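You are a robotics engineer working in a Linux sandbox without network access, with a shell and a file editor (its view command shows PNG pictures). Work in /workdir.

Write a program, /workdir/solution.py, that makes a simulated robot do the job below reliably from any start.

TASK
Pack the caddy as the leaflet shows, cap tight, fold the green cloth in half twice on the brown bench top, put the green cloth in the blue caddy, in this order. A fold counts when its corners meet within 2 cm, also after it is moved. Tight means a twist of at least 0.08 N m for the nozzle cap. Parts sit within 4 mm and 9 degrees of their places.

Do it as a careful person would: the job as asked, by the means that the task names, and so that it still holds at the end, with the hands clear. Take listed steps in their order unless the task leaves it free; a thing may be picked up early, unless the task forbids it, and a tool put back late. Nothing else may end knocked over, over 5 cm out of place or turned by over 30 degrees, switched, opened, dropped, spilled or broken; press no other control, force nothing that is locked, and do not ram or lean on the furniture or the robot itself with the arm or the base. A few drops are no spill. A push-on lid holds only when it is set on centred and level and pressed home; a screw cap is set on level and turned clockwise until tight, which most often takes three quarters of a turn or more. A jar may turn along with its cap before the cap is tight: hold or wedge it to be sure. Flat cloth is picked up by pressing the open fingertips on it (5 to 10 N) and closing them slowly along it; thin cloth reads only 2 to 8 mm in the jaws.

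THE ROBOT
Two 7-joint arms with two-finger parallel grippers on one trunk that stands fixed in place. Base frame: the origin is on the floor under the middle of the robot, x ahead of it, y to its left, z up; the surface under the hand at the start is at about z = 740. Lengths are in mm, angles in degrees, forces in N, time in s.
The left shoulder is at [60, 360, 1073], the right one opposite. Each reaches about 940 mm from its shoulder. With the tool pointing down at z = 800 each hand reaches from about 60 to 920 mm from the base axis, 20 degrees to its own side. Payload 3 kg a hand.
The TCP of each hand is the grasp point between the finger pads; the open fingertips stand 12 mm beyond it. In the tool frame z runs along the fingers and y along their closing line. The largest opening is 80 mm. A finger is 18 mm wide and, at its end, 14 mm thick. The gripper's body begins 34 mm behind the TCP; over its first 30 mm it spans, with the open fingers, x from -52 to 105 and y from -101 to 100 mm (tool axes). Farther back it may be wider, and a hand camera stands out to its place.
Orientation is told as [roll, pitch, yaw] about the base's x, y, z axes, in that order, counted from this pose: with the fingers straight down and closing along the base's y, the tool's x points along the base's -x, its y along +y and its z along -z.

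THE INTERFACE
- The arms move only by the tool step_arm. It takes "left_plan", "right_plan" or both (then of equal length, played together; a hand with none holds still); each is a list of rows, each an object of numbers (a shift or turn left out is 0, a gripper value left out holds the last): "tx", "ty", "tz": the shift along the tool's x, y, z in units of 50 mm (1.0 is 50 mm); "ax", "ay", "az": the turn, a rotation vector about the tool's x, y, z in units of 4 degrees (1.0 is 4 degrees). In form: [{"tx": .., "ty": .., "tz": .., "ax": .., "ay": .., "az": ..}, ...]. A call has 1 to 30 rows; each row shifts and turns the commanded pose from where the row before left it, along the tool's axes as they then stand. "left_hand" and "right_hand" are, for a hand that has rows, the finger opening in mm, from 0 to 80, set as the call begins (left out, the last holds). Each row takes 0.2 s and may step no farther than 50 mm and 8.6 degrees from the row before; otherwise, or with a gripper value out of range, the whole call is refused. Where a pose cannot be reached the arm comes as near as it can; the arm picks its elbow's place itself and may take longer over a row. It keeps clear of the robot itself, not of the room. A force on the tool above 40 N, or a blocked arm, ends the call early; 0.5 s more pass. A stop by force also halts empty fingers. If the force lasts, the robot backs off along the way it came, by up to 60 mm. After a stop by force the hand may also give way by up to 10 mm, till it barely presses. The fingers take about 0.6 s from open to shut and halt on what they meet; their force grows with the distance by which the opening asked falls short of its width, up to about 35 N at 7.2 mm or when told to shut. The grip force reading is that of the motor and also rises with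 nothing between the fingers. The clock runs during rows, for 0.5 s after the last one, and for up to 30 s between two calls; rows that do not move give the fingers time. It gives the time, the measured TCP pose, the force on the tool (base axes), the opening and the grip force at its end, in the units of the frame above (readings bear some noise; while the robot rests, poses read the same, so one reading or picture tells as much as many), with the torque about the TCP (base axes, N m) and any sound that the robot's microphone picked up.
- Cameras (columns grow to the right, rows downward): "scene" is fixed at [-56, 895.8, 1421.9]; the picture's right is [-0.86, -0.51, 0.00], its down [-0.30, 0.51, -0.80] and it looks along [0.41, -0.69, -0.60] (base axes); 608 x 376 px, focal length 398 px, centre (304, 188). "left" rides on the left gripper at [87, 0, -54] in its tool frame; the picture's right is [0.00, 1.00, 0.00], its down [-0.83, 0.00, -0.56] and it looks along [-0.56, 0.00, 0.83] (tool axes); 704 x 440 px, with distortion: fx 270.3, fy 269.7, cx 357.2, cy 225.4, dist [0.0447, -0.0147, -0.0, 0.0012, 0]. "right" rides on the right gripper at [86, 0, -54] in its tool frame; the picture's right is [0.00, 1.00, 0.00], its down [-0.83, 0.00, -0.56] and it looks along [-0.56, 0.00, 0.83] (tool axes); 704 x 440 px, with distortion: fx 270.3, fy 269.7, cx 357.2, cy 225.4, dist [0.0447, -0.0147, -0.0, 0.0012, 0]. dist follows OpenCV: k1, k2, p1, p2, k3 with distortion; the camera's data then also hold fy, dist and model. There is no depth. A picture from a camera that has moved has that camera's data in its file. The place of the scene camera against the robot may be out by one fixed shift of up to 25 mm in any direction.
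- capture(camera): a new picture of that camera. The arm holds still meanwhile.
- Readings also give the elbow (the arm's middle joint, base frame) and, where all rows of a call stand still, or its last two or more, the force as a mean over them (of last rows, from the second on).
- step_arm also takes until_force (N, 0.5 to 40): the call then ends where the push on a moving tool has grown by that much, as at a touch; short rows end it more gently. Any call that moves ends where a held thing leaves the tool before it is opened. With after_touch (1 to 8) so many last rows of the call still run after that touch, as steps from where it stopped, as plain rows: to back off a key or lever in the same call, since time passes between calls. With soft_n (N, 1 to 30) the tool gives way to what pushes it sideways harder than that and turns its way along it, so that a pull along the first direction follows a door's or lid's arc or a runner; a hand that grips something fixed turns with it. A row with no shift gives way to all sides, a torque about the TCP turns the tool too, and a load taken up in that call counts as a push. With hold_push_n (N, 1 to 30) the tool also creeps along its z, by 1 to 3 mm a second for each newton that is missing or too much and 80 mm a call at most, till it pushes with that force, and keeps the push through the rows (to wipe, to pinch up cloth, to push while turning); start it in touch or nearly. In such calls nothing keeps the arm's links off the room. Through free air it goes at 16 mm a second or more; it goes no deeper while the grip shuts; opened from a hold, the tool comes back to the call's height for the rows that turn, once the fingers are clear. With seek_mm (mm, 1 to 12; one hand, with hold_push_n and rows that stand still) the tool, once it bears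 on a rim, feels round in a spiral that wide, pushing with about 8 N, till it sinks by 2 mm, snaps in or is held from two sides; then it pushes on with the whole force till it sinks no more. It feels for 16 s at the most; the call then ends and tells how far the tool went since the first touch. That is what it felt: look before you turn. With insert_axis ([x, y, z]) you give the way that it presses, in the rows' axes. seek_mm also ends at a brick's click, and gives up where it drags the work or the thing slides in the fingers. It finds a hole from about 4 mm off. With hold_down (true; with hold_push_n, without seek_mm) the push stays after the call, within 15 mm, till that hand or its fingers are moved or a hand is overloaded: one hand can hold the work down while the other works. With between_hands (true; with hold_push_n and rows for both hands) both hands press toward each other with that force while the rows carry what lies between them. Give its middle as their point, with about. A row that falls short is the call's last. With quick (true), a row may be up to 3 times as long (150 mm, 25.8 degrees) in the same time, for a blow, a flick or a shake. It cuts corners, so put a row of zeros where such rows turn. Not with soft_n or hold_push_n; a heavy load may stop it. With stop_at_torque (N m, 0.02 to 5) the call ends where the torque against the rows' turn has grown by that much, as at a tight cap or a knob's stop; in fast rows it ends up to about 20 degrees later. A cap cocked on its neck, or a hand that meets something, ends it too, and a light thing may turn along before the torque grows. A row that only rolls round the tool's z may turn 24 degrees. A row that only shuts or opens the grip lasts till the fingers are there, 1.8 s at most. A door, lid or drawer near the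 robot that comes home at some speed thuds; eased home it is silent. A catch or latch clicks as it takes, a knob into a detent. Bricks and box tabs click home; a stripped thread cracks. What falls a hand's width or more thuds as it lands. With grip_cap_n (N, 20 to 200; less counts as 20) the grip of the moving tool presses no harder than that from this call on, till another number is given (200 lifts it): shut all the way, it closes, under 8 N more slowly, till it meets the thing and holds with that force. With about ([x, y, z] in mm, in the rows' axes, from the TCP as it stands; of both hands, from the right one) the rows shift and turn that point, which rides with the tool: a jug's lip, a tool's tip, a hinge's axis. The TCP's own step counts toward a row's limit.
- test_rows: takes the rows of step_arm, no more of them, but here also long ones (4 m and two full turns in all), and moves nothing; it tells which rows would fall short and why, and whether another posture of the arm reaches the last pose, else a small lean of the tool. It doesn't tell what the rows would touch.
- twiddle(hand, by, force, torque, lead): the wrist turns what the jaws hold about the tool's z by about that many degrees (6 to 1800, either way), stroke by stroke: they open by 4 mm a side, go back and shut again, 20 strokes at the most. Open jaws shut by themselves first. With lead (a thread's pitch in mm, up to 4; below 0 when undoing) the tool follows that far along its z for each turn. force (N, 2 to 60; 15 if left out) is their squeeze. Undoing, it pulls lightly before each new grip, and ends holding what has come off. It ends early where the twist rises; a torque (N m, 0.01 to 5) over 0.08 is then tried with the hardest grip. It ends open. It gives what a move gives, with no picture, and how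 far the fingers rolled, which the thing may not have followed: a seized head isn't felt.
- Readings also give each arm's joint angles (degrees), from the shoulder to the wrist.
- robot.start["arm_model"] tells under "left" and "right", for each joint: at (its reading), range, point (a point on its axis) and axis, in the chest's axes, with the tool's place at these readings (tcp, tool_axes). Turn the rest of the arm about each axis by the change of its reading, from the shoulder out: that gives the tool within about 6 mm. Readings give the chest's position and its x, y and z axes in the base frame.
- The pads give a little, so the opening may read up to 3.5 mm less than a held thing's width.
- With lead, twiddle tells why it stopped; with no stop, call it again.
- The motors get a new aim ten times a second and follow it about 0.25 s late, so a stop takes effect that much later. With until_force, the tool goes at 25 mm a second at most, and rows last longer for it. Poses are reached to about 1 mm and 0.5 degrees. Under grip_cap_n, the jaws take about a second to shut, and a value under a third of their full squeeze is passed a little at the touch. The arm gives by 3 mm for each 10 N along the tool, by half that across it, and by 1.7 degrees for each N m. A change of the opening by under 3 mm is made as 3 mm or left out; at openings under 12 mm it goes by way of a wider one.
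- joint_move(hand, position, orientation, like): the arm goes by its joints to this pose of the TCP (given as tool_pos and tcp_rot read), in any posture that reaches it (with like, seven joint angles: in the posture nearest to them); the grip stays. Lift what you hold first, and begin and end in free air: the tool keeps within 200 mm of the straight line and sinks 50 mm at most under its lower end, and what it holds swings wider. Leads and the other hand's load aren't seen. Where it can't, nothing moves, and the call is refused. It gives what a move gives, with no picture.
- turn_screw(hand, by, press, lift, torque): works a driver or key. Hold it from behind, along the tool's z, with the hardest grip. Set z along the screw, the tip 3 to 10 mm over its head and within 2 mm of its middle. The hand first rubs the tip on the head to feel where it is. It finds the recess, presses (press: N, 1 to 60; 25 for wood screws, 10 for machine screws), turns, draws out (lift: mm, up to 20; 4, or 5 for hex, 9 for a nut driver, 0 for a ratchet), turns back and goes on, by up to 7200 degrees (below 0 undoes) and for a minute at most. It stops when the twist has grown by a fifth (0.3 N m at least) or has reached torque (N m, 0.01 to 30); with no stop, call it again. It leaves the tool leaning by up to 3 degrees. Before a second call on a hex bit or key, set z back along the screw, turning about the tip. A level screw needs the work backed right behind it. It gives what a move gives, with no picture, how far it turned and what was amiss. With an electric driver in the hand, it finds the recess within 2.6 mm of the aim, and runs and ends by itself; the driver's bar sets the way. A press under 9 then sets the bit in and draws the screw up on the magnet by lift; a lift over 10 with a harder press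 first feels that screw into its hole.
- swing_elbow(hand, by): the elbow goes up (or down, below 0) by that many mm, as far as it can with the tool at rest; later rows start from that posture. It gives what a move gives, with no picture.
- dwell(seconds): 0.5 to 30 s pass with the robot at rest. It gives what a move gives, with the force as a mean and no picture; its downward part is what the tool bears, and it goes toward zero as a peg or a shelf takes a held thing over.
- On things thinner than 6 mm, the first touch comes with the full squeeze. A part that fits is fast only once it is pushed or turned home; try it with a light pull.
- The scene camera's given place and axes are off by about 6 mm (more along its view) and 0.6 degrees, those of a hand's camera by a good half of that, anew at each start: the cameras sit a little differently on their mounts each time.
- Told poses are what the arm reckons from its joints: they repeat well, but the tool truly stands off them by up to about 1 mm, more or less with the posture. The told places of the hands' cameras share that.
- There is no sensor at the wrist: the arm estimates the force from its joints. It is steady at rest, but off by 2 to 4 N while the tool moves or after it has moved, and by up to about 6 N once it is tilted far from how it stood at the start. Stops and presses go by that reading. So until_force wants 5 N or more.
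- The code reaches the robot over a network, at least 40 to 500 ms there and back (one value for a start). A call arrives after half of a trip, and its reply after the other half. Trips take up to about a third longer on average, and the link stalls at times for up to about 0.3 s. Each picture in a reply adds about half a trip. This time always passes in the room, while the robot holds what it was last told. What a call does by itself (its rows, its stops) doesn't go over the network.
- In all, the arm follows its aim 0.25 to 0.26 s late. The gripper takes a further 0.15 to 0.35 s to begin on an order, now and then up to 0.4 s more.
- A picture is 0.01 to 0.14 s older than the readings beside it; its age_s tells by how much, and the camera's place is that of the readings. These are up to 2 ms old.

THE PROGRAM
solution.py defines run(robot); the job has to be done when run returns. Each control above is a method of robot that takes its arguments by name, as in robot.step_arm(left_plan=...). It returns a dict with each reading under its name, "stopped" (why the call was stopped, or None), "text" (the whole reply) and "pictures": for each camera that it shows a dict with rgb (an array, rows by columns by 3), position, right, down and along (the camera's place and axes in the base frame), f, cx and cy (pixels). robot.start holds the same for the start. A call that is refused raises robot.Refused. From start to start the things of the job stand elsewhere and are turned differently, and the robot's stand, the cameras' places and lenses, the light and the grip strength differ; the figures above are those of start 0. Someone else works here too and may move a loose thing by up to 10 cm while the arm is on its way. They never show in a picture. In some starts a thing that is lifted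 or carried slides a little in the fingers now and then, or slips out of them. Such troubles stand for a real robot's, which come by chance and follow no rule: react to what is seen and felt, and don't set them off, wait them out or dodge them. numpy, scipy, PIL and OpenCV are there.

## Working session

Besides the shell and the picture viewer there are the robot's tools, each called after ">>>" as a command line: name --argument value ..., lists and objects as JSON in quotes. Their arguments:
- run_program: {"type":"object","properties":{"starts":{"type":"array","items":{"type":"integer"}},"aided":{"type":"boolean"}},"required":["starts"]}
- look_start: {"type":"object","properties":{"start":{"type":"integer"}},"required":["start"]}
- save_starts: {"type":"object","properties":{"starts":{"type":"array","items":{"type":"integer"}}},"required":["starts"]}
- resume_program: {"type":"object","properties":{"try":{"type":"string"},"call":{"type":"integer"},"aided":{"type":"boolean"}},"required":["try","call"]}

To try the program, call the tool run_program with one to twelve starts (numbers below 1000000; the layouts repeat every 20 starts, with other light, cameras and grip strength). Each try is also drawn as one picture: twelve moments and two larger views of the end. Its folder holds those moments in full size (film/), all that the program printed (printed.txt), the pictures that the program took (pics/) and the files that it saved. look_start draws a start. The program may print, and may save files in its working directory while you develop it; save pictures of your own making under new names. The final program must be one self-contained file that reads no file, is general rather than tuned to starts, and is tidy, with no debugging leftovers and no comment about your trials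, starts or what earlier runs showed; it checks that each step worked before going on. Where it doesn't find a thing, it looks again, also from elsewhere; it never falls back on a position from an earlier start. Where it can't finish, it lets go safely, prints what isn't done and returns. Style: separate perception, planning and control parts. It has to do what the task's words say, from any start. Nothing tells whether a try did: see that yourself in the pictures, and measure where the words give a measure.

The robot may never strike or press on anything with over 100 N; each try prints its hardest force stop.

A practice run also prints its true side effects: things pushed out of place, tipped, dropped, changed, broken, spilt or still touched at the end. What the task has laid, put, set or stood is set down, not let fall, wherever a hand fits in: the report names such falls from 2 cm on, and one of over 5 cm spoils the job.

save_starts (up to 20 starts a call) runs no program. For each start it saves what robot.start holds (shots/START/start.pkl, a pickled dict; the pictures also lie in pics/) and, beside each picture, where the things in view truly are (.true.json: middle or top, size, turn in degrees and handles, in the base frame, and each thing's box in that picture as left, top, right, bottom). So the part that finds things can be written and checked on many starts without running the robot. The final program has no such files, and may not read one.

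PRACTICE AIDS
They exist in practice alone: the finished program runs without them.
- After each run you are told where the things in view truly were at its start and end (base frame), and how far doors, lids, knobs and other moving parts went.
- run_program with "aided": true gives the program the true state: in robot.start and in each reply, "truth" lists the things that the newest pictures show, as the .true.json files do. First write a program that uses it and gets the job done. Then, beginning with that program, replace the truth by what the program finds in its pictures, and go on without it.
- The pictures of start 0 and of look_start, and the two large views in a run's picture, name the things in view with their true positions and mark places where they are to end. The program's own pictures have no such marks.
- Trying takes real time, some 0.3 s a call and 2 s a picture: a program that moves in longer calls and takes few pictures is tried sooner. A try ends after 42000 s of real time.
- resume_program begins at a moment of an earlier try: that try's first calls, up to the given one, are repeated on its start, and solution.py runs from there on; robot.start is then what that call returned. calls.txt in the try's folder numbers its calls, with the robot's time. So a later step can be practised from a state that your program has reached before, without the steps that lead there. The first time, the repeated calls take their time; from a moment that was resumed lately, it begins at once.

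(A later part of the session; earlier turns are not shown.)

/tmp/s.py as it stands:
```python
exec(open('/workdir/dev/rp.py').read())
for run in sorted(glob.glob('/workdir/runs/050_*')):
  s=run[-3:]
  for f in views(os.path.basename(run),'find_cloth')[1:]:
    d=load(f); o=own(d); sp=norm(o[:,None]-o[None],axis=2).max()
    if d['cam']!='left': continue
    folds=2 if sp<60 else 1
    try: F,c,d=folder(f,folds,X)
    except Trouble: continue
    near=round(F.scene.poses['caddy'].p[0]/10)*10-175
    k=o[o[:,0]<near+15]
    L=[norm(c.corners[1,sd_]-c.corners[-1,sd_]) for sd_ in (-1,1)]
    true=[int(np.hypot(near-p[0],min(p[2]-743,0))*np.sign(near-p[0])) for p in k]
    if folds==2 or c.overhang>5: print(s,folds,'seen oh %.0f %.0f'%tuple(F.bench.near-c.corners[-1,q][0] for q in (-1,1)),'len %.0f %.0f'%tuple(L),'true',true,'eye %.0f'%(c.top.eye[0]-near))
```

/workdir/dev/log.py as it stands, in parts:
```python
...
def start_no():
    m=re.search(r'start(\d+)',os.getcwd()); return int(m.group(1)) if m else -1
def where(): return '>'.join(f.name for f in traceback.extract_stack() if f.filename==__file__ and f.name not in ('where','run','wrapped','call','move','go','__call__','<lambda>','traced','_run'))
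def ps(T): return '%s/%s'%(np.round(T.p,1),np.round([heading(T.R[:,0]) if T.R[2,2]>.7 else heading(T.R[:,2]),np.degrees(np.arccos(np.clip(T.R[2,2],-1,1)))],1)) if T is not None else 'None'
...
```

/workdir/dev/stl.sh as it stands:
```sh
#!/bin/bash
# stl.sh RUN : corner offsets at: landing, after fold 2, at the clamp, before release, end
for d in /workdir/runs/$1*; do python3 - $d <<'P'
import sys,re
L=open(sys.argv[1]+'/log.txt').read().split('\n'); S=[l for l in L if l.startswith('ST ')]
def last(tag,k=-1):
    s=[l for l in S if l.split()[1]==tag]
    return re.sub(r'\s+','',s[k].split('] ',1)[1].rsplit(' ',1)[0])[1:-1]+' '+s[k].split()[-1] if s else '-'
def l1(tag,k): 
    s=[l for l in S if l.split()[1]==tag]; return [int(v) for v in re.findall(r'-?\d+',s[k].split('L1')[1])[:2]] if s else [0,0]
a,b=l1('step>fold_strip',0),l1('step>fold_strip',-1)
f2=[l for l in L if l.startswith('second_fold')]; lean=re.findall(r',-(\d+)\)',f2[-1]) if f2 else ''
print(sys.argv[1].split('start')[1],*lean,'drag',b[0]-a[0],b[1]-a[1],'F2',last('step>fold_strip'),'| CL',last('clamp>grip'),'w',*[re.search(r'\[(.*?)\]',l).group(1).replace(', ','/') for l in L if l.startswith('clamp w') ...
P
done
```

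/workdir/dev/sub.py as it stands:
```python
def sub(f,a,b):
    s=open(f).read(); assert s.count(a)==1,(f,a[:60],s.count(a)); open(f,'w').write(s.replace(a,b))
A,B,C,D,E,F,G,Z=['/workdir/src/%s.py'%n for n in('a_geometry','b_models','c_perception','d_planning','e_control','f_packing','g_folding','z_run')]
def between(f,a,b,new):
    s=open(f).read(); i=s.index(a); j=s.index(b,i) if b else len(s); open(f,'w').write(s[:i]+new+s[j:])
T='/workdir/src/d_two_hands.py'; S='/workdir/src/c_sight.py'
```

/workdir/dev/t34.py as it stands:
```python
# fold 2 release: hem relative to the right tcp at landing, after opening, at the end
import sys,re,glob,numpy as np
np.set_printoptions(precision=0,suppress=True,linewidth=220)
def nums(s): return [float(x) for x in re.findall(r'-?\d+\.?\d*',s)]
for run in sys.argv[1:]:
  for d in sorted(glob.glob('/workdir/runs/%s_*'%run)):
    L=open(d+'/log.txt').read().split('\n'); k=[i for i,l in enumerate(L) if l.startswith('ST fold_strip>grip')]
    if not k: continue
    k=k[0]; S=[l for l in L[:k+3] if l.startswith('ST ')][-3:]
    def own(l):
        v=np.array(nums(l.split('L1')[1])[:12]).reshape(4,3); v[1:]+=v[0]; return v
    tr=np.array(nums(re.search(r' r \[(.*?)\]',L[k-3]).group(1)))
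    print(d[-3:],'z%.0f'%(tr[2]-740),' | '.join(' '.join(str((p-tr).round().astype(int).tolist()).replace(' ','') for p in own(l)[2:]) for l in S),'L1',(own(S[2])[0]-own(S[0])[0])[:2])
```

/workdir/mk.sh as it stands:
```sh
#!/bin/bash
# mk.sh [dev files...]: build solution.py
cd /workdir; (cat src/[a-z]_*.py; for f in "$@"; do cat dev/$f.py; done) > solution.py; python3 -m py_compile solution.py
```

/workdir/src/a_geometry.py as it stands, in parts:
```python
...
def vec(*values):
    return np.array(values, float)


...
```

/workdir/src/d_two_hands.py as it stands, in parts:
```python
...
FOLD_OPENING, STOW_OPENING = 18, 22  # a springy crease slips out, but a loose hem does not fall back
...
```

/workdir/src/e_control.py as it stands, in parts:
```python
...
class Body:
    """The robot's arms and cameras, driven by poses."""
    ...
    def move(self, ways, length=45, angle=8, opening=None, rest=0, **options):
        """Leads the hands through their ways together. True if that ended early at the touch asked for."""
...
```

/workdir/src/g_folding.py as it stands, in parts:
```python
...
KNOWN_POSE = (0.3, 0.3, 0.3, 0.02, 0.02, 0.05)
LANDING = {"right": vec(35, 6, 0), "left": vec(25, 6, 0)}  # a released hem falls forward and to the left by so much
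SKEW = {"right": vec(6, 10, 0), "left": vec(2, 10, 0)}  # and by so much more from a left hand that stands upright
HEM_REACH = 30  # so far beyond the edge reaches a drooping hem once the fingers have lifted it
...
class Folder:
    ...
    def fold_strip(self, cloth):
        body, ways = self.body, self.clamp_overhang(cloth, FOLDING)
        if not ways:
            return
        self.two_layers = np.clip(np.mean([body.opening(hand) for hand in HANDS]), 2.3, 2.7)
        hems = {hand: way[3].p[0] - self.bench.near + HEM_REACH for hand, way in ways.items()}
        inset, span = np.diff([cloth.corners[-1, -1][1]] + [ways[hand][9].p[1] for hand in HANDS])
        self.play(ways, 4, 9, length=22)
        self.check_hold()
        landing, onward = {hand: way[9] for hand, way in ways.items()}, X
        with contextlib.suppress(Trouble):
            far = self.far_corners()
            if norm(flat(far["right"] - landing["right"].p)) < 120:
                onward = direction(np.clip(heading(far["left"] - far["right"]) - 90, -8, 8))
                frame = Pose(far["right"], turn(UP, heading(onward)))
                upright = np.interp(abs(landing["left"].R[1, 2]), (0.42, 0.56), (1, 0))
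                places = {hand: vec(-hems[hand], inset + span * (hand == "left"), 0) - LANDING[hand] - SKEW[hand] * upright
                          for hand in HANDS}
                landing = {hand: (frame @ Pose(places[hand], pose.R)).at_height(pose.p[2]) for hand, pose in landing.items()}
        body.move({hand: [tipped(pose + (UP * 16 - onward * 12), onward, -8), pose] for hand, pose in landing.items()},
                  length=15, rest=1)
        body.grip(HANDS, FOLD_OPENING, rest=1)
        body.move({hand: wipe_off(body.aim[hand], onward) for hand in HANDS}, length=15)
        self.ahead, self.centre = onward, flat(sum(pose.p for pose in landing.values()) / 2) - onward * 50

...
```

>>> run_program --starts '[700,720,706,707,727,704,715,703,708,711,716,712]' --aided true

```text
start 700: the program ran to its end; ended at 340 s after 139 calls; force stops 0; side effects: none; picture: runs/055_start700/film.png
truly, at the start (base frame, mm): square bottle middle [740.0, -323.0, 795.0], turned -169.0 degrees; round brush middle [453.0, -270.0, 808.0], turned -90.0 degrees; flat pencil middle [407.0, -270.0, 806.0], turned -90.0 degrees; clamp pad middle [301.0, -324.0, 770.0], turned -11.0 degrees; clamp pad middle [603.0, -280.0, 770.0], turned -74.0 degrees; nozzle cap middle [601.0, -163.0, 755.0], turned -84.0 degrees; green cloth middle [484.0, 323.0, 741.0], its own corners [[299.0, 512.0, 741.0], [262.0, 192.0, 741.0], [662.0, 142.0, 741.0], [698.0, 461.0, 741.0]], 100% lying open; brown bench top top [595.0, 135.0, 740.0], turned -90.0 degrees; blue caddy top [420.0, -25.0, 746.0], turned -90.0 degrees; blue caddy middle [420.0, -60.0, 761.0], turned -90.0 degrees; tip block middle [562.0, -391.0, 760.0], turned -90.0 degrees; green rib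 middle [371.0, -372.0, 761.0], turned -90.0 degrees; leaflet middle [793.0, -25.0, 873.0], turned -90.0 degrees; black rib middle [366.0, -409.0, 761.0], turned -90.0 degrees; red rib middle [376.0, -446.0, 761.0], turned -90.0 degrees; root block middle [578.0, -465.0, 757.0], turned -90.0 degrees
truly, at the end (base frame, mm): square bottle middle [740.0, -323.0, 795.0], turned -169.0 degrees; round brush middle [453.0, -270.0, 808.0], turned -90.0 degrees; flat pencil middle [407.0, -270.0, 806.0], turned -90.0 degrees; clamp pad middle [301.0, -324.0, 770.0], turned -11.0 degrees; clamp pad middle [603.0, -280.0, 770.0], turned -74.0 degrees; nozzle cap middle [601.0, -163.0, 755.0], turned -84.0 degrees; green cloth middle [416.0, -23.0, 751.0], its own corners [[323.0, 42.0, 757.0], [316.0, 40.0, 751.0], [319.0, 51.0, 749.0], [320.0, 50.0, 747.0]], 26% lying open; brown bench top top [595.0, 135.0, 740.0], turned -90.0 degrees; blue caddy top [420.0, -25.0, 746.0], turned -90.0 degrees; clamp screw middle [587.0, 648.0, 831.0], turned -90.0 degrees; upright c-clamp middle [571.0, 648.0, 793.0], turned -90.0 degrees; upright c-clamp middle [571.0, 723.0, 793.0], turned -90.0 degrees; blue caddy middle [420.0, -60.0, 761.0], turned -90.0 degrees; star knob middle [455.0, 680.0, 750.0], turned -90.0 degrees; iron weight middle [355.0, 675.0, 770.0], turned -90.0 degrees; leaflet middle [793.0, -25.0, 873.0], turned -90.0 degrees
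Cloth: the fingers did not close on all layers of the cloth's end
RESULT True 13.2

start 720: the program ran to its end; ended at 267 s after 108 calls; force stops 0; side effects: none; picture: runs/055_start720/film.png
truly, at the start (base frame, mm): square bottle middle [741.0, -323.0, 795.0], turned -169.0 degrees; round brush middle [453.0, -270.0, 808.0], turned -90.0 degrees; flat pencil middle [407.0, -270.0, 806.0], turned -90.0 degrees; clamp pad middle [301.0, -324.0, 770.0], turned -11.0 degrees; clamp pad middle [604.0, -280.0, 770.0], turned -74.0 degrees; nozzle cap middle [601.0, -163.0, 755.0], turned -84.0 degrees; green cloth middle [484.0, 323.0, 741.0], its own corners [[299.0, 512.0, 741.0], [262.0, 192.0, 741.0], [662.0, 142.0, 741.0], [698.0, 462.0, 741.0]], 100% lying open; brown bench top top [595.0, 135.0, 740.0], turned -90.0 degrees; blue caddy top [420.0, -25.0, 746.0], turned -90.0 degrees; blue caddy middle [420.0, -60.0, 761.0], turned -90.0 degrees; leaflet middle [793.0, -24.0, 873.0], turned -90.0 degrees; tip block middle [563.0, -390.0, 760.0], turned -90.0 degrees; green rib middle [371.0, -372.0, 761.0], turned -90.0 degrees; black rib middle [366.0, -409.0, 761.0], turned -90.0 degrees; root block middle [578.0, -465.0, 757.0], turned -90.0 degrees; red rib middle [377.0, -446.0, 761.0], turned -90.0 degrees
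truly, at the end (base frame, mm): square bottle middle [741.0, -323.0, 795.0], turned -169.0 degrees; round brush middle [453.0, -270.0, 808.0], turned -90.0 degrees; flat pencil middle [407.0, -270.0, 806.0], turned -90.0 degrees; clamp pad middle [301.0, -324.0, 770.0], turned -11.0 degrees; clamp pad middle [604.0, -280.0, 770.0], turned -74.0 degrees; nozzle cap middle [601.0, -163.0, 755.0], turned -84.0 degrees; green cloth middle [423.0, -22.0, 751.0], its own corners [[326.0, 42.0, 756.0], [317.0, 38.0, 750.0], [321.0, 46.0, 749.0], [324.0, 43.0, 747.0]], 27% lying open; brown bench top top [595.0, 135.0, 740.0], turned -90.0 degrees; blue caddy top [420.0, -25.0, 746.0], turned -90.0 degrees; upright c-clamp middle [570.0, 648.0, 793.0], turned -90.0 degrees; blue caddy middle [420.0, -60.0, 761.0], turned -90.0 degrees; leaflet middle [793.0, -24.0, 873.0], turned -90.0 degrees; green rib middle [371.0, -372.0, 761.0], turned -90.0 degrees
RESULT True 11.5

start 706: the program ran to its end; ended at 247 s after 102 calls; force stops 0; side effects: none; picture: runs/055_start706/film.png
truly, at the start (base frame, mm): square bottle middle [671.0, -266.0, 795.0], turned 62.0 degrees; round brush middle [553.0, -270.0, 808.0], turned -90.0 degrees; flat pencil middle [507.0, -270.0, 806.0], turned -90.0 degrees; clamp pad middle [760.0, -288.0, 770.0], turned -23.0 degrees; clamp pad middle [562.0, -349.0, 746.0], turned 22.0 degrees; nozzle cap middle [749.0, -201.0, 755.0], turned -135.0 degrees; green cloth middle [571.0, 364.0, 741.0], its own corners [[386.0, 553.0, 741.0], [349.0, 234.0, 741.0], [748.0, 183.0, 741.0], [785.0, 502.0, 741.0]], 100% lying open; brown bench top top [695.0, 135.0, 740.0], turned -90.0 degrees; blue caddy top [520.0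, -25.0, 746.0], turned -90.0 degrees; tip block middle [663.0, -390.0, 760.0], turned -90.0 degrees; green rib middle [471.0, -372.0, 761.0], turned -90.0 degrees; black rib middle [466.0, -409.0, 761.0], turned -90.0 degrees; blue caddy middle [520.0, -60.0, 761.0], turned -90.0 degrees; red rib middle [477.0, -446.0, 761.0], turned -90.0 degrees; root block middle [678.0, -465.0, 757.0], turned -90.0 degrees; blue rib middle [469.0, -483.0, 761.0], turned -90.0 degrees
truly, at the end (base frame, mm): square bottle middle [671.0, -266.0, 795.0], turned 62.0 degrees; round brush middle [553.0, -270.0, 808.0], turned -90.0 degrees; flat pencil middle [507.0, -270.0, 806.0], turned -90.0 degrees; clamp pad middle [760.0, -288.0, 770.0], turned -23.0 degrees; clamp pad middle [562.0, -349.0, 746.0], turned 22.0 degrees; nozzle cap middle [749.0, -201.0, 755.0], turned -135.0 degrees; green cloth middle [515.0, -25.0, 751.0], its own corners [[425.0, 53.0, 752.0], [421.0, 50.0, 751.0], [420.0, 48.0, 749.0], [420.0, 49.0, 747.0]], 27% lying open; brown bench top top [695.0, 135.0, 740.0], turned -90.0 degrees; blue caddy top [520.0, -25.0, 746.0], turned -90.0 degrees; iron weight middle [455.0, 675.0, 770.0], turned -90.0 degrees; clamp screw middle [687.0, 648.0, 831.0], turned -90.0 degrees; blue caddy middle [520.0, -60.0, 761.0], turned -90.0 degrees; star knob middle [555.0, 680.0, 750.0], turned -90.0 degrees; star knob middle [555.0, 755.0, 750.0], turned -90.0 degrees; upright c-clamp middle [670.0, 648.0, 793.0], turned -90.0 degrees; upright c-clamp middle [670.0, 723.0, 793.0], turned -90.0 degrees
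RESULT True 8.1

start 707: the program ran to its end; ended at 290 s after 106 calls; force stops 0; side effects: none; picture: runs/055_start707/film.png
truly, at the start (base frame, mm): square bottle middle [681.0, -424.0, 795.0], turned -179.0 degrees; round brush middle [503.0, -420.0, 808.0], turned -90.0 degrees; flat pencil middle [457.0, -420.0, 806.0], turned -90.0 degrees; clamp pad middle [312.0, -386.0, 770.0], turned -76.0 degrees; clamp pad middle [664.0, -269.0, 770.0], turned 138.0 degrees; nozzle cap middle [662.0, -332.0, 755.0], turned -161.0 degrees; green cloth middle [566.0, 160.0, 741.0], its own corners [[352.0, 316.0, 741.0], [369.0, -5.0, 741.0], [771.0, 11.0, 741.0], [755.0, 332.0, 741.0]], 100% lying open; brown bench top top [645.0, -15.0, 740.0], turned -90.0 degrees; blue caddy top [470.0, -175.0, 746.0], turned -90.0 degrees; blue caddy middle [470.0, -210.0, 761.0], turned -90.0 degrees; green rib middle [421.0, -522.0, 761.0], turned -90.0 degrees; black rib middle [416.0, -559.0, 761.0], turned -90.0 degrees; red rib middle [427.0, -596.0, 761.0], turned -90.0 degrees; tip block middle [613.0, -540.0, 760.0], turned -90.0 degrees; blue rib middle [419.0, -633.0, 761.0], turned -90.0 degrees; root block middle [628.0, -615.0, 757.0], turned -90.0 degrees
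truly, at the end (base frame, mm): square bottle middle [681.0, -424.0, 795.0], turned -179.0 degrees; round brush middle [503.0, -420.0, 808.0], turned -90.0 degrees; flat pencil middle [457.0, -420.0, 806.0], turned -90.0 degrees; clamp pad middle [312.0, -386.0, 770.0], turned -76.0 degrees; clamp pad middle [664.0, -269.0, 770.0], turned 138.0 degrees; nozzle cap middle [662.0, -332.0, 755.0], turned -161.0 degrees; green cloth middle [469.0, -175.0, 750.0], its own corners [[379.0, -101.0, 752.0], [373.0, -100.0, 750.0], [373.0, -99.0, 749.0], [375.0, -98.0, 747.0]], 27% lying open; brown bench top top [645.0, -15.0, 740.0], turned -90.0 degrees; blue caddy top [470.0, -175.0, 746.0], turned -90.0 degrees; blue caddy middle [470.0, -210.0, 761.0], turned -90.0 degrees; iron weight middle [405.0, 525.0, 770.0], turned -90.0 degrees; upright c-clamp middle [620.0, 498.0, 793.0], turned -90.0 degrees; green rib middle [421.0, -522.0, 761.0], turned -90.0 degrees; leaflet middle [850.0, -230.0, 873.0], turned -89.0 degrees
RESULT True 7.1

start 727: the program ran to its end; ended at 287 s after 107 calls; force stops 0; side effects: none; picture: runs/055_start727/film.png
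truly, at the start (base frame, mm): square bottle middle [680.0, -424.0, 795.0], turned -179.0 degrees; round brush middle [503.0, -420.0, 808.0], turned -90.0 degrees; flat pencil middle [457.0, -420.0, 806.0], turned -90.0 degrees; clamp pad middle [312.0, -386.0, 770.0], turned -76.0 degrees; clamp pad middle [664.0, -269.0, 770.0], turned 138.0 degrees; nozzle cap middle [662.0, -332.0, 755.0], turned -161.0 degrees; green cloth middle [566.0, 160.0, 741.0], its own corners [[353.0, 316.0, 741.0], [369.0, -5.0, 741.0], [771.0, 10.0, 741.0], [755.0, 331.0, 741.0]], 100% lying open; brown bench top top [645.0, -15.0, 740.0], turned -90.0 degrees; blue caddy top [470.0, -175.0, 746.0], turned -90.0 degrees; blue caddy middle [470.0, -210.0, 761.0], turned -90.0 degrees; green rib middle [421.0, -522.0, 761.0], turned -90.0 degrees; tip block middle [612.0, -541.0, 760.0], turned -90.0 degrees; black rib middle [416.0, -559.0, 761.0], turned -90.0 degrees; red rib middle [426.0, -596.0, 761.0], turned -90.0 degrees; leaflet middle [850.0, -230.0, 873.0], turned -89.0 degrees; root block middle [628.0, -615.0, 757.0], turned -90.0 degrees
truly, at the end (base frame, mm): square bottle middle [680.0, -424.0, 795.0], turned -179.0 degrees; round brush middle [503.0, -420.0, 808.0], turned -90.0 degrees; flat pencil middle [457.0, -420.0, 806.0], turned -90.0 degrees; clamp pad middle [312.0, -386.0, 770.0], turned -76.0 degrees; clamp pad middle [664.0, -269.0, 770.0], turned 138.0 degrees; nozzle cap middle [662.0, -332.0, 755.0], turned -161.0 degrees; green cloth middle [467.0, -177.0, 751.0], its own corners [[380.0, -100.0, 753.0], [371.0, -103.0, 750.0], [371.0, -99.0, 749.0], [373.0, -99.0, 747.0]], 27% lying open; brown bench top top [645.0, -15.0, 740.0], turned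 -90.0 degrees; blue caddy top [470.0, -175.0, 746.0], turned -90.0 degrees; blue caddy middle [470.0, -210.0, 761.0], turned -90.0 degrees; iron weight middle [405.0, 525.0, 770.0], turned -90.0 degrees; long door block middle [361.0, 765.0, 746.0], turned -90.0 degrees; upright c-clamp middle [621.0, 498.0, 793.0], turned -90.0 degrees; bearer middle [361.0, 910.0, 750.0], turned 0.0 degrees; green rib middle [421.0, -522.0, 761.0], turned -90.0 degrees; leaflet middle [850.0, -230.0, 873.0], turned -89.0 degrees
RESULT True 9.9

start 704: the program ran to its end; ended at 313 s after 115 calls; force stops 0; side effects: none; picture: runs/055_start704/film.png
truly, at the start (base frame, mm): square bottle middle [689.0, -250.0, 795.0], turned 81.0 degrees; round brush middle [503.0, -370.0, 808.0], turned -90.0 degrees; flat pencil middle [457.0, -370.0, 806.0], turned -90.0 degrees; clamp pad middle [427.0, -416.0, 770.0], turned -167.0 degrees; clamp pad middle [551.0, -407.0, 770.0], turned -173.0 degrees; nozzle cap middle [646.0, -338.0, 755.0], turned 26.0 degrees; green cloth middle [557.0, 244.0, 741.0], its own corners [[375.0, 436.0, 741.0], [333.0, 118.0, 741.0], [731.0, 60.0, 741.0], [774.0, 379.0, 741.0]], 100% lying open; brown bench top top [645.0, 35.0, 740.0], turned -90.0 degrees; blue caddy top [470.0, -125.0, 746.0], turned -90.0 degrees; yellow rib middle [424.0, -657.0, 761.0], turned -90.0 degrees; white rib middle [414.0, -620.0, 761.0], turned -90.0 degrees; blue rib middle [419.0, -583.0, 761.0], turned -90.0 degrees; red rib middle [427.0, -546.0, 761.0], turned -90.0 degrees; black rib middle [416.0, -509.0, 761.0], turned -90.0 degrees; main spar middle [345.0, -900.0, 758.0], turned -90.0 degrees; hinge spar middle [389.0, -900.0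, 758.0], turned -90.0 degrees
truly, at the end (base frame, mm): square bottle middle [689.0, -250.0, 795.0], turned 81.0 degrees; round brush middle [503.0, -370.0, 808.0], turned -90.0 degrees; flat pencil middle [457.0, -370.0, 806.0], turned -90.0 degrees; clamp pad middle [427.0, -416.0, 770.0], turned -167.0 degrees; clamp pad middle [551.0, -407.0, 770.0], turned -173.0 degrees; nozzle cap middle [646.0, -338.0, 755.0], turned 26.0 degrees; green cloth middle [472.0, -126.0, 751.0], its own corners [[378.0, -56.0, 752.0], [374.0, -56.0, 750.0], [378.0, -47.0, 748.0], [381.0, -46.0, 747.0]], 27% lying open; brown bench top top [645.0, 35.0, 740.0], turned -90.0 degrees; blue caddy top [470.0, -125.0, 746.0], turned -90.0 degrees; clamp screw middle [637.0, 623.0, 831.0], turned -90.0 degrees; clamp screw middle [637.0, 548.0, 831.0], turned -90.0 degrees; upright c-clamp middle [620.0, 623.0, 793.0], turned -90.0 degrees; star knob middle [505.0, 655.0, 750.0], turned -90.0 degrees; blue caddy middle [470.0, -160.0, 761.0], turned -90.0 degrees; locating dowel middle [361.0, 670.0, 765.0], turned -90.0 degrees; locating dowel middle [361.0, 715.0, 765.0], turned -90.0 degrees
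RESULT True 12.6

start 715: the program ran to its end; ended at 243 s after 92 calls; force stops 0; side effects: none; picture: runs/055_start715/film.png
truly, at the start (base frame, mm): square bottle middle [729.0, -273.0, 795.0], turned 113.0 degrees; round brush middle [603.0, -270.0, 808.0], turned -90.0 degrees; flat pencil middle [557.0, -270.0, 806.0], turned -90.0 degrees; clamp pad middle [422.0, -254.0, 770.0], turned -122.0 degrees; clamp pad middle [461.0, -320.0, 770.0], turned -52.0 degrees; nozzle cap middle [793.0, -132.0, 755.0], turned 25.0 degrees; green cloth middle [622.0, 318.0, 741.0], its own corners [[439.0, 509.0, 741.0], [398.0, 190.0, 741.0], [797.0, 135.0, 741.0], [838.0, 454.0, 741.0]], 100% lying open; brown bench top top [745.0, 135.0, 740.0], turned -90.0 degrees; blue caddy top [570.0, -25.0, 746.0], turned -90.0 degrees; green rib middle [521.0, -372.0, 761.0], turned -90.0 degrees; blue caddy middle [570.0, -60.0, 761.0], turned -90.0 degrees; black rib middle [516.0, -409.0, 761.0], turned -90.0 degrees; tip block middle [713.0, -390.0, 760.0], turned -90.0 degrees; red rib middle [527.0, -446.0, 761.0], turned -90.0 degrees; blue rib middle [519.0, -483.0, 761.0], turned -90.0 degrees; root block middle [728.0, -465.0, 757.0], turned -90.0 degrees
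truly, at the end (base frame, mm): square bottle middle [729.0, -273.0, 795.0], turned 113.0 degrees; round brush middle [603.0, -270.0, 808.0], turned -90.0 degrees; flat pencil middle [557.0, -270.0, 806.0], turned -90.0 degrees; clamp pad middle [422.0, -254.0, 770.0], turned -122.0 degrees; clamp pad middle [461.0, -320.0, 770.0], turned -52.0 degrees; nozzle cap middle [793.0, -132.0, 755.0], turned 25.0 degrees; green cloth middle [573.0, -28.0, 751.0], its own corners [[486.0, 49.0, 753.0], [483.0, 51.0, 751.0], [480.0, 55.0, 748.0], [482.0, 56.0, 747.0]], 27% lying open; brown bench top top [745.0, 135.0, 740.0], turned -90.0 degrees; blue caddy top [571.0, -25.0, 746.0], turned -90.0 degrees; blue caddy middle [570.0, -60.0, 761.0], turned -90.0 degrees; green rib middle [521.0, -372.0, 761.0], turned -90.0 degrees
RESULT True 10.0

start 703: the program ran to its end; ended at 270 s after 107 calls; force stops 0; side effects: none; picture: runs/055_start703/film.png
truly, at the start (base frame, mm): square bottle middle [709.0, -182.0, 795.0], turned 178.0 degrees; round brush middle [553.0, -320.0, 808.0], turned -90.0 degrees; flat pencil middle [507.0, -320.0, 806.0], turned -90.0 degrees; clamp pad middle [523.0, -282.0, 770.0], turned 5.0 degrees; clamp pad middle [417.0, -320.0, 775.0], turned -90.0 degrees; nozzle cap middle [757.0, -294.0, 755.0], turned -111.0 degrees; green cloth middle [595.0, 295.0, 741.0], its own corners [[363.0, 421.0, 741.0], [421.0, 105.0, 741.0], [818.0, 174.0, 741.0], [759.0, 490.0, 741.0]], 100% lying open; brown bench top top [695.0, 85.0, 740.0], turned -90.0 degrees; blue caddy top [520.0, -75.0, 746.0], turned -90.0 degrees; blue caddy middle [520.0, -110.0, 761.0], turned -90.0 degrees; green rib middle [471.0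, -422.0, 761.0], turned -90.0 degrees; black rib middle [466.0, -459.0, 761.0], turned -90.0 degrees; tip block middle [662.0, -441.0, 760.0], turned -90.0 degrees; red rib middle [476.0, -496.0, 761.0], turned -90.0 degrees; blue rib middle [469.0, -533.0, 761.0], turned -90.0 degrees; root block middle [678.0, -515.0, 757.0], turned -90.0 degrees
truly, at the end (base frame, mm): square bottle middle [709.0, -182.0, 795.0], turned 178.0 degrees; round brush middle [553.0, -320.0, 808.0], turned -90.0 degrees; flat pencil middle [507.0, -320.0, 806.0], turned -90.0 degrees; clamp pad middle [523.0, -282.0, 770.0], turned 5.0 degrees; clamp pad middle [417.0, -320.0, 775.0], turned -90.0 degrees; nozzle cap middle [757.0, -294.0, 755.0], turned -111.0 degrees; green cloth middle [518.0, -82.0, 751.0], its own corners [[427.0, -10.0, 754.0], [420.0, -12.0, 751.0], [417.0, -15.0, 749.0], [417.0, -16.0, 747.0]], 26% lying open; brown bench top top [695.0, 85.0, 740.0], turned -90.0 degrees; blue caddy top [520.0, -75.0, 746.0], turned -90.0 degrees; iron weight middle [455.0, 625.0, 770.0], turned -90.0 degrees; locating dowel middle [411.0, 720.0, 765.0], turned -90.0 degrees; blue caddy middle [520.0, -110.0, 761.0], turned -90.0 degrees; long door block middle [411.0, 865.0, 746.0], turned -90.0 degrees; green rib middle [471.0, -422.0, 761.0], turned -90.0 degrees
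RESULT True 13.6

start 708: the program ran to its end; ended at 236 s after 98 calls; force stops 0; side effects: none; picture: runs/055_start708/film.png
truly, at the start (base frame, mm): square bottle middle [622.0, -328.0, 795.0], turned 139.0 degrees; round brush middle [553.0, -320.0, 808.0], turned -90.0 degrees; flat pencil middle [507.0, -320.0, 806.0], turned -90.0 degrees; clamp pad middle [462.0, -320.0, 775.0], turned -90.0 degrees; clamp pad middle [417.0, -320.0, 775.0], turned -90.0 degrees; nozzle cap middle [703.0, -308.0, 755.0], turned -151.0 degrees; green cloth middle [591.0, 295.0, 741.0], its own corners [[380.0, 455.0, 741.0], [391.0, 133.0, 741.0], [793.0, 142.0, 741.0], [782.0, 463.0, 741.0]], 100% lying open; brown bench top top [695.0, 85.0, 740.0], turned -90.0 degrees; blue caddy top [520.0, -75.0, 746.0], turned -90.0 degrees; blue caddy middle [520.0, -110.0, 761.0], turned -90.0 degrees; green rib middle [471.0, -422.0, 761.0], turned -90.0 degrees; black rib middle [466.0, -459.0, 761.0], turned -90.0 degrees; tip block middle [663.0, -440.0, 760.0], turned -90.0 degrees; red rib middle [477.0, -496.0, 761.0], turned -90.0 degrees; blue rib middle [469.0, -533.0, 761.0], turned -90.0 degrees; root block middle [678.0, -515.0, 757.0], turned -90.0 degrees
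truly, at the end (base frame, mm): square bottle middle [622.0, -328.0, 795.0], turned 139.0 degrees; round brush middle [553.0, -320.0, 808.0], turned -90.0 degrees; flat pencil middle [507.0, -320.0, 806.0], turned -90.0 degrees; clamp pad middle [462.0, -320.0, 775.0], turned -90.0 degrees; clamp pad middle [417.0, -320.0, 775.0], turned -90.0 degrees; nozzle cap middle [703.0, -308.0, 755.0], turned -151.0 degrees; green cloth middle [523.0, -84.0, 751.0], its own corners [[427.0, -24.0, 753.0], [424.0, -21.0, 751.0], [425.0, -6.0, 749.0], [427.0, -7.0, 747.0]], 28% lying open; brown bench top top [695.0, 85.0, 740.0], turned -90.0 degrees; blue caddy top [520.0, -75.0, 746.0], turned -90.0 degrees; clamp screw middle [687.0, 673.0, 831.0], turned -90.0 degrees; iron weight middle [455.0, 625.0, 770.0], turned -90.0 degrees; blue caddy middle [520.0, -110.0, 761.0], turned -90.0 degrees; clamp screw middle [687.0, 598.0, 831.0], turned -90.0 degrees; star knob middle [555.0, 705.0, 750.0], turned -90.0 degrees; star knob middle [555.0, 630.0, 750.0], turned -90.0 degrees; upright c-clamp middle [670.0, 673.0, 793.0], turned -90.0 degrees
RESULT True 18.5

start 711: the program ran to its end; ended at 241 s after 93 calls; force stops 0; side effects: none; picture: runs/055_start711/film.png
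truly, at the start (base frame, mm): square bottle middle [789.0, -412.0, 795.0], turned -131.0 degrees; round brush middle [603.0, -420.0, 808.0], turned -90.0 degrees; flat pencil middle [557.0, -420.0, 806.0], turned -90.0 degrees; clamp pad middle [716.0, -398.0, 770.0], turned -13.0 degrees; clamp pad middle [436.0, -386.0, 770.0], turned 10.0 degrees; nozzle cap middle [751.0, -323.0, 755.0], turned 134.0 degrees; green cloth middle [611.0, 158.0, 741.0], its own corners [[400.0, 317.0, 741.0], [411.0, -4.0, 741.0], [813.0, 5.0, 741.0], [802.0, 327.0, 741.0]], 100% lying open; brown bench top top [745.0, -15.0, 740.0], turned -90.0 degrees; blue caddy top [570.0, -175.0, 746.0], turned -90.0 degrees; blue caddy middle [570.0, -210.0, 761.0], turned -90.0 degrees; green rib middle [521.0, -522.0, 761.0], turned -90.0 degrees; black rib middle [516.0, -559.0, 761.0], turned -90.0 degrees; tip block middle [713.0, -540.0, 760.0], turned -90.0 degrees; red rib middle [527.0, -596.0, 761.0], turned -90.0 degrees; blue rib middle [519.0, -633.0, 761.0], turned -90.0 degrees; root block middle [728.0, -615.0, 757.0], turned -90.0 degrees
truly, at the end (base frame, mm): square bottle middle [789.0, -412.0, 795.0], turned -131.0 degrees; round brush middle [603.0, -420.0, 808.0], turned -90.0 degrees; flat pencil middle [557.0, -420.0, 806.0], turned -90.0 degrees; clamp pad middle [716.0, -398.0, 770.0], turned -13.0 degrees; clamp pad middle [436.0, -386.0, 770.0], turned 10.0 degrees; nozzle cap middle [751.0, -323.0, 755.0], turned 134.0 degrees; green cloth middle [573.0, -180.0, 751.0], its own corners [[482.0, -107.0, 752.0], [480.0, -106.0, 750.0], [479.0, -101.0, 748.0], [482.0, -99.0, 747.0]], 27% lying open; brown bench top top [745.0, -15.0, 740.0], turned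 -90.0 degrees; blue caddy top [570.0, -175.0, 746.0], turned -90.0 degrees; blue caddy middle [570.0, -210.0, 761.0], turned -90.0 degrees; long door block middle [461.0, 765.0, 746.0], turned -90.0 degrees; iron weight middle [505.0, 525.0, 770.0], turned -90.0 degrees; hold-down bar middle [645.0, 693.0, 748.0], turned -90.0 degrees; bearer middle [461.0, 910.0, 750.0], turned 0.0 degrees; upright c-clamp middle [720.0, 498.0, 793.0], turned -90.0 degrees; green rib middle [521.0, -522.0, 761.0], turned -90.0 degrees
RESULT True 9.4

start 716: the program ran to its end; ended at 277 s after 109 calls; force stops 0; side effects: none; picture: runs/055_start716/film.png
truly, at the start (base frame, mm): square bottle middle [673.0, -192.0, 795.0], turned -25.0 degrees; round brush middle [503.0, -320.0, 808.0], turned -90.0 degrees; flat pencil middle [457.0, -320.0, 806.0], turned -90.0 degrees; clamp pad middle [613.0, -337.0, 770.0], turned -174.0 degrees; clamp pad middle [517.0, -368.0, 770.0], turned -24.0 degrees; nozzle cap middle [699.0, -264.0, 755.0], turned 116.0 degrees; green cloth middle [539.0, 328.0, 741.0], its own corners [[309.0, 459.0, 741.0], [361.0, 142.0, 741.0], [759.0, 203.0, 741.0], [707.0, 520.0, 741.0]], 100% lying open; brown bench top top [645.0, 85.0, 740.0], turned -90.0 degrees; blue caddy top [470.0, -75.0, 746.0], turned -90.0 degrees; tip block middle [613.0, -440.0, 760.0], turned -90.0 degrees; blue caddy middle [470.0, -110.0, 761.0], turned -90.0 degrees; green rib middle [421.0, -422.0, 761.0], turned -90.0 degrees; black rib middle [416.0, -459.0, 761.0], turned -90.0 degrees; red rib middle [427.0, -496.0, 761.0], turned -90.0 degrees; root block middle [628.0, -515.0, 757.0], turned -90.0 degrees; blue rib middle [419.0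, -533.0, 761.0], turned -90.0 degrees
truly, at the end (base frame, mm): square bottle middle [673.0, -192.0, 795.0], turned -25.0 degrees; round brush middle [503.0, -320.0, 808.0], turned -90.0 degrees; flat pencil middle [457.0, -320.0, 806.0], turned -90.0 degrees; clamp pad middle [613.0, -337.0, 770.0], turned -174.0 degrees; clamp pad middle [517.0, -368.0, 770.0], turned -24.0 degrees; nozzle cap middle [699.0, -264.0, 755.0], turned 116.0 degrees; green cloth middle [478.0, -79.0, 751.0], its own corners [[382.0, -12.0, 753.0], [380.0, -10.0, 751.0], [380.0, -3.0, 749.0], [380.0, -4.0, 747.0]], 27% lying open; brown bench top top [645.0, 85.0, 740.0], turned -90.0 degrees; blue caddy top [470.0, -75.0, 746.0], turned -90.0 degrees; clamp screw middle [637.0, 673.0, 831.0], turned -90.0 degrees; clamp screw middle [637.0, 598.0, 831.0], turned -90.0 degrees; upright c-clamp middle [620.0, 673.0, 793.0], turned -90.0 degrees; blue caddy middle [470.0, -110.0, 761.0], turned -90.0 degrees; star knob middle [505.0, 705.0, 750.0], turned -90.0 degrees; upright c-clamp middle [620.0, 598.0, 793.0], turned -90.0 degrees; star knob middle [505.0, 630.0, 750.0], turned -90.0 degrees
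RESULT True 10.2

start 712: the program ran to its end; ended at 255 s after 103 calls; force stops 0; side effects: none; picture: runs/055_start712/film.png
truly, at the start (base frame, mm): square bottle middle [652.0, -299.0, 795.0], turned 121.0 degrees; round brush middle [503.0, -320.0, 808.0], turned -90.0 degrees; flat pencil middle [457.0, -320.0, 806.0], turned -90.0 degrees; clamp pad middle [412.0, -320.0, 775.0], turned -90.0 degrees; clamp pad middle [367.0, -320.0, 775.0], turned -90.0 degrees; nozzle cap middle [657.0, -205.0, 755.0], turned -156.0 degrees; green cloth middle [537.0, 325.0, 741.0], its own corners [[353.0, 515.0, 741.0], [314.0, 196.0, 741.0], [713.0, 143.0, 741.0], [752.0, 462.0, 741.0]], 100% lying open; brown bench top top [645.0, 85.0, 740.0], turned -90.0 degrees; blue caddy top [470.0, -75.0, 746.0], turned -90.0 degrees; tip block middle [613.0, -440.0, 760.0], turned -90.0 degrees; root block middle [628.0, -515.0, 757.0], turned -90.0 degrees; blue caddy middle [470.0, -110.0, 761.0], turned -90.0 degrees; leaflet middle [849.0, -78.0, 873.0], turned -92.0 degrees; green rib middle [421.0, -422.0, 761.0], turned -90.0 degrees; black rib middle [416.0, -459.0, 761.0], turned -90.0 degrees; red rib middle [427.0, -496.0, 761.0], turned -90.0 degrees
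truly, at the end (base frame, mm): square bottle middle [652.0, -299.0, 795.0], turned 121.0 degrees; round brush middle [503.0, -320.0, 808.0], turned -90.0 degrees; flat pencil middle [457.0, -320.0, 806.0], turned -90.0 degrees; clamp pad middle [367.0, -320.0, 775.0], turned -90.0 degrees; nozzle cap middle [657.0, -205.0, 755.0], turned -156.0 degrees; green cloth middle [472.0, -74.0, 751.0], its own corners [[381.0, -4.0, 753.0], [376.0, -1.0, 750.0], [377.0, 7.0, 748.0], [379.0, 9.0, 747.0]], 27% lying open; brown bench top top [645.0, 85.0, 740.0], turned -90.0 degrees; blue caddy top [470.0, -75.0, 746.0], turned -90.0 degrees; clamp screw middle [637.0, 673.0, 831.0], turned -90.0 degrees; clamp screw middle [637.0, 598.0, 831.0], turned -90.0 degrees; upright c-clamp middle [620.0, 673.0, 793.0], turned -90.0 degrees; blue caddy middle [470.0, -110.0, 761.0], turned -90.0 degrees; star knob middle [505.0, 705.0, 750.0], turned -90.0 degrees; upright c-clamp middle [620.0, 598.0, 793.0], turned -90.0 degrees; star knob middle [505.0, 630.0, 750.0], turned -90.0 degrees; iron weight middle [405.0, 625.0, 770.0], turned -90.0 degrees
RESULT True 14.5
```

```bash
cd /workdir; bash dev/stl.sh 055 | cut -c1-200; python3 dev/t34.py 055; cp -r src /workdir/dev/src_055
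```

```text
700 drag 0 0 F2 [6,1,2],[6,11,10],[13,9,3] 16.1 | CL [-7,0,1],[-10,-6,1],[-15,-8,-1] 17.0 w 2.5/2.5 3.8/4.2 | END [-1,1,2],[3,-8,10],[-4,-10,4] 13.2 sh 4
703 drag -1 0 F2 [5,-1,2],[6,-6,3],[3,-1,7] 9.0 | CL [-5,2,2],[-6,7,4],[-4,2,4] 10.0 w 2.6/2.6 4.1/4.1 | END [0,1,2],[3,4,4],[10,6,7] 13.6 sh 3
704 drag 0 0 F2 [6,1,2],[16,9,2],[16,14,4] 21.6 | CL [-6,0,1],[-18,-7,-1],[-18,-11,-1] 21.1 w 2.6/2.5 4.0/4.2 | END [-3,-1,1],[-7,-10,3],[-3,-10,5] 12.6 sh 3
706 drag 0 0 F2 [6,-1,2],[7,-5,3],[6,-2,5] 9.1 | CL [-7,1,2],[-8,5,4],[-7,5,5] 10.2 w 2.6/2.6 4.1/4.2 | END [0,-1,2],[1,1,4],[5,4,5] 8.1 sh 3
707 drag 0 0 F2 [5,-3,2],[12,-1,3],[11,4,5] 12.7 | CL [-5,3,2],[-13,2,3],[-12,-3,2] 13.5 w 2.7/2.7 4.3/4.7 | END [-2,-1,2],[-2,-2,3],[4,-3,5] 7.1 sh 3
708 drag 0 0 F2 [6,1,1],[10,10,3],[11,17,6] 21.1 | CL [-7,0,1],[-12,-9,-1],[-13,-15,-2] 19.9 w 2.6/2.6 3.6/4.2 | END [-2,1,2],[-3,-14,4],[0,-17,6] 18.5 sh 2
711 drag -1 0 F2 [6,2,1],[11,6,3],[13,13,5] 19.1 | CL [-6,0,1],[-12,-4,1],[-15,-10,0] 18.0 w 2.7/2.5 4.1/4.5 | END [-3,-2,1],[-2,-7,3],[0,-8,5] 9.4 sh 2
712 drag 0 0 F2 [7,2,1],[13,8,3],[13,15,5] 20.5 | CL [-6,0,1],[-14,-6,0],[-15,-13,-2] 19.9 w 2.4/2.4 3.8/4.2 | END [-2,-2,1],[-3,-10,3],[2,-13,6] 14.5 sh 3
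715 drag 0 0 F2 [6,1,2],[9,4,4],[6,11,10] 16.0 | CL [-7,0,2],[-10,-3,2],[-9,-9,1] 12.8 w 2.9/2.7 4.1/4.5 | END [-2,-1,1],[1,-5,4],[4,-7,6] 10.0 sh 2
716 drag 0 0 F2 [6,-1,2],[7,5,3],[9,10,5] 14.4 | CL [-6,1,2],[-7,-4,0],[-9,-8,0] 12.0 w 2.6/2.6 3.6/4.2 | END [0,1,2],[0,-6,4],[2,-8,6] 10.2 sh 3
720 drag 1 0 F2 [6,-3,2],[4,7,11],[11,1,3] 13.6 | CL [-8,7,4],[-8,0,3],[-13,3,4] 13.9 w 2.6/2.6 3.5/4.5 | END [-3,3,2],[2,-1,9],[-7,-5,3] 11.5 sh 3
727 drag 0 0 F2 [7,-1,2],[9,2,3],[3,1,5] 9.7 | CL [-7,1,2],[-10,-2,2],[-4,-1,3] 10.4 w 2.6/2.6 4.4/4.4 | END [-2,0,2],[-2,-4,3],[7,-1,6] 9.9 sh 3
700 z49 [0,-5,1] [2,-16,4] | [-1,-10,-19] [5,-15,-15] | [39,-10,-38] [46,-12,-45] L1 [0. 0.]
703 z46 [5,-15,10] [5,-5,10] | [-1,-21,1] [-7,-14,5] | [45,-27,-42] [42,-22,-38] L1 [-1.  0.]
704 z46 [3,-14,6] [6,-6,14] | [-3,-8,2] [-2,0,10] | [52,-12,-44] [52,-8,-42] L1 [0. 0.]
706 z48 [5,-13,8] [7,-4,13] | [0,-17,-3] [-6,-13,4] | [47,-24,-44] [46,-21,-42] L1 [0. 0.]
707 z49 [4,-14,7] [6,-5,12] | [-6,-3,-5] [-4,3,5] | [52,-11,-45] [52,-6,-43] L1 [0. 0.]
708 z49 [5,-11,9] [7,1,14] | [-5,-8,-4] [-7,1,3] | [49,-12,-45] [50,-5,-42] L1 [0. 0.]
711 z45 [5,-14,9] [8,-5,15] | [-6,-11,-1] [-4,-4,9] | [49,-15,-41] [51,-8,-39] L1 [-1.  0.]
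712 z46 [5,-12,9] [6,-4,13] | [-3,-10,0] [-4,-2,8] | [47,-12,-42] [47,-6,-40] L1 [0. 0.]
715 z48 [6,-10,12] [8,2,15] | [-6,-6,2] [-4,3,7] | [46,-15,-43] [44,-8,-37] L1 [0. 0.]
716 z48 [4,-11,7] [6,-2,13] | [-1,-12,-3] [-6,-5,5] | [42,-15,-44] [44,-10,-42] L1 [0. 0.]
720 z48 [1,-4,1] [3,-16,5] | [0,-11,-16] [6,-16,-12] | [38,-10,-36] [45,-16,-44] L1 [1. 0.]
727 z46 [3,-15,7] [5,-4,13] | [0,-7,-10] [-3,-7,-9] | [49,-10,-42] [43,-11,-40] L1 [0. 0.]
```

```bash
cd /workdir; cat > /tmp/e.py <<'E'
exec(open('/workdir/dev/sub.py').read())
sub(G,'LANDING = {"right": vec(35, 6, 0), "left": vec(25, 6, 0)}','LANDING = {"right": vec(37, 10, 0), "left": vec(27, 10, 0)}')
sub(G,'SKEW = {"right": vec(6, 10, 0), "left": vec(2, 10, 0)}','SKEW = {"right": vec(5, 7, 0), "left": vec(1, 7, 0)}')
sub(G,'(0.42, 0.56), (1, 0))','(0.42, 0.7), (1, 0))')
sub('/workdir/dev/t34.py',"L[k-3]).group(1)))","[l for l in L[:k] if ' r [' in l][-1]).group(1)))")
E
python3 /tmp/e.py; cat > dev/x25.py <<'E'
_grip=Body.grip
def reach(s,h,o): s.move({h:[s.aim[h]]},opening=o,rest=1)
def grip(s,hands,opening,*a,**k):
    if opening==FOLD_OPENING and len(hands)==2: reach(s,'left' if start_no()<760 else 'right',opening)
    return _grip(s,hands,opening,*a,**k)
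Body.grip=grip
E
sed -i "s/'wrapped','call','move'/'wrapped','call','move'/" dev/log.py; sed -i "s/l.startswith('ST fold_strip>grip')/l.startswith(('ST fold_strip>grip','ST grip>grip'))/" dev/t34.py; ./mk.sh log xc x20 x22 x25
```

```text
(no output)
```

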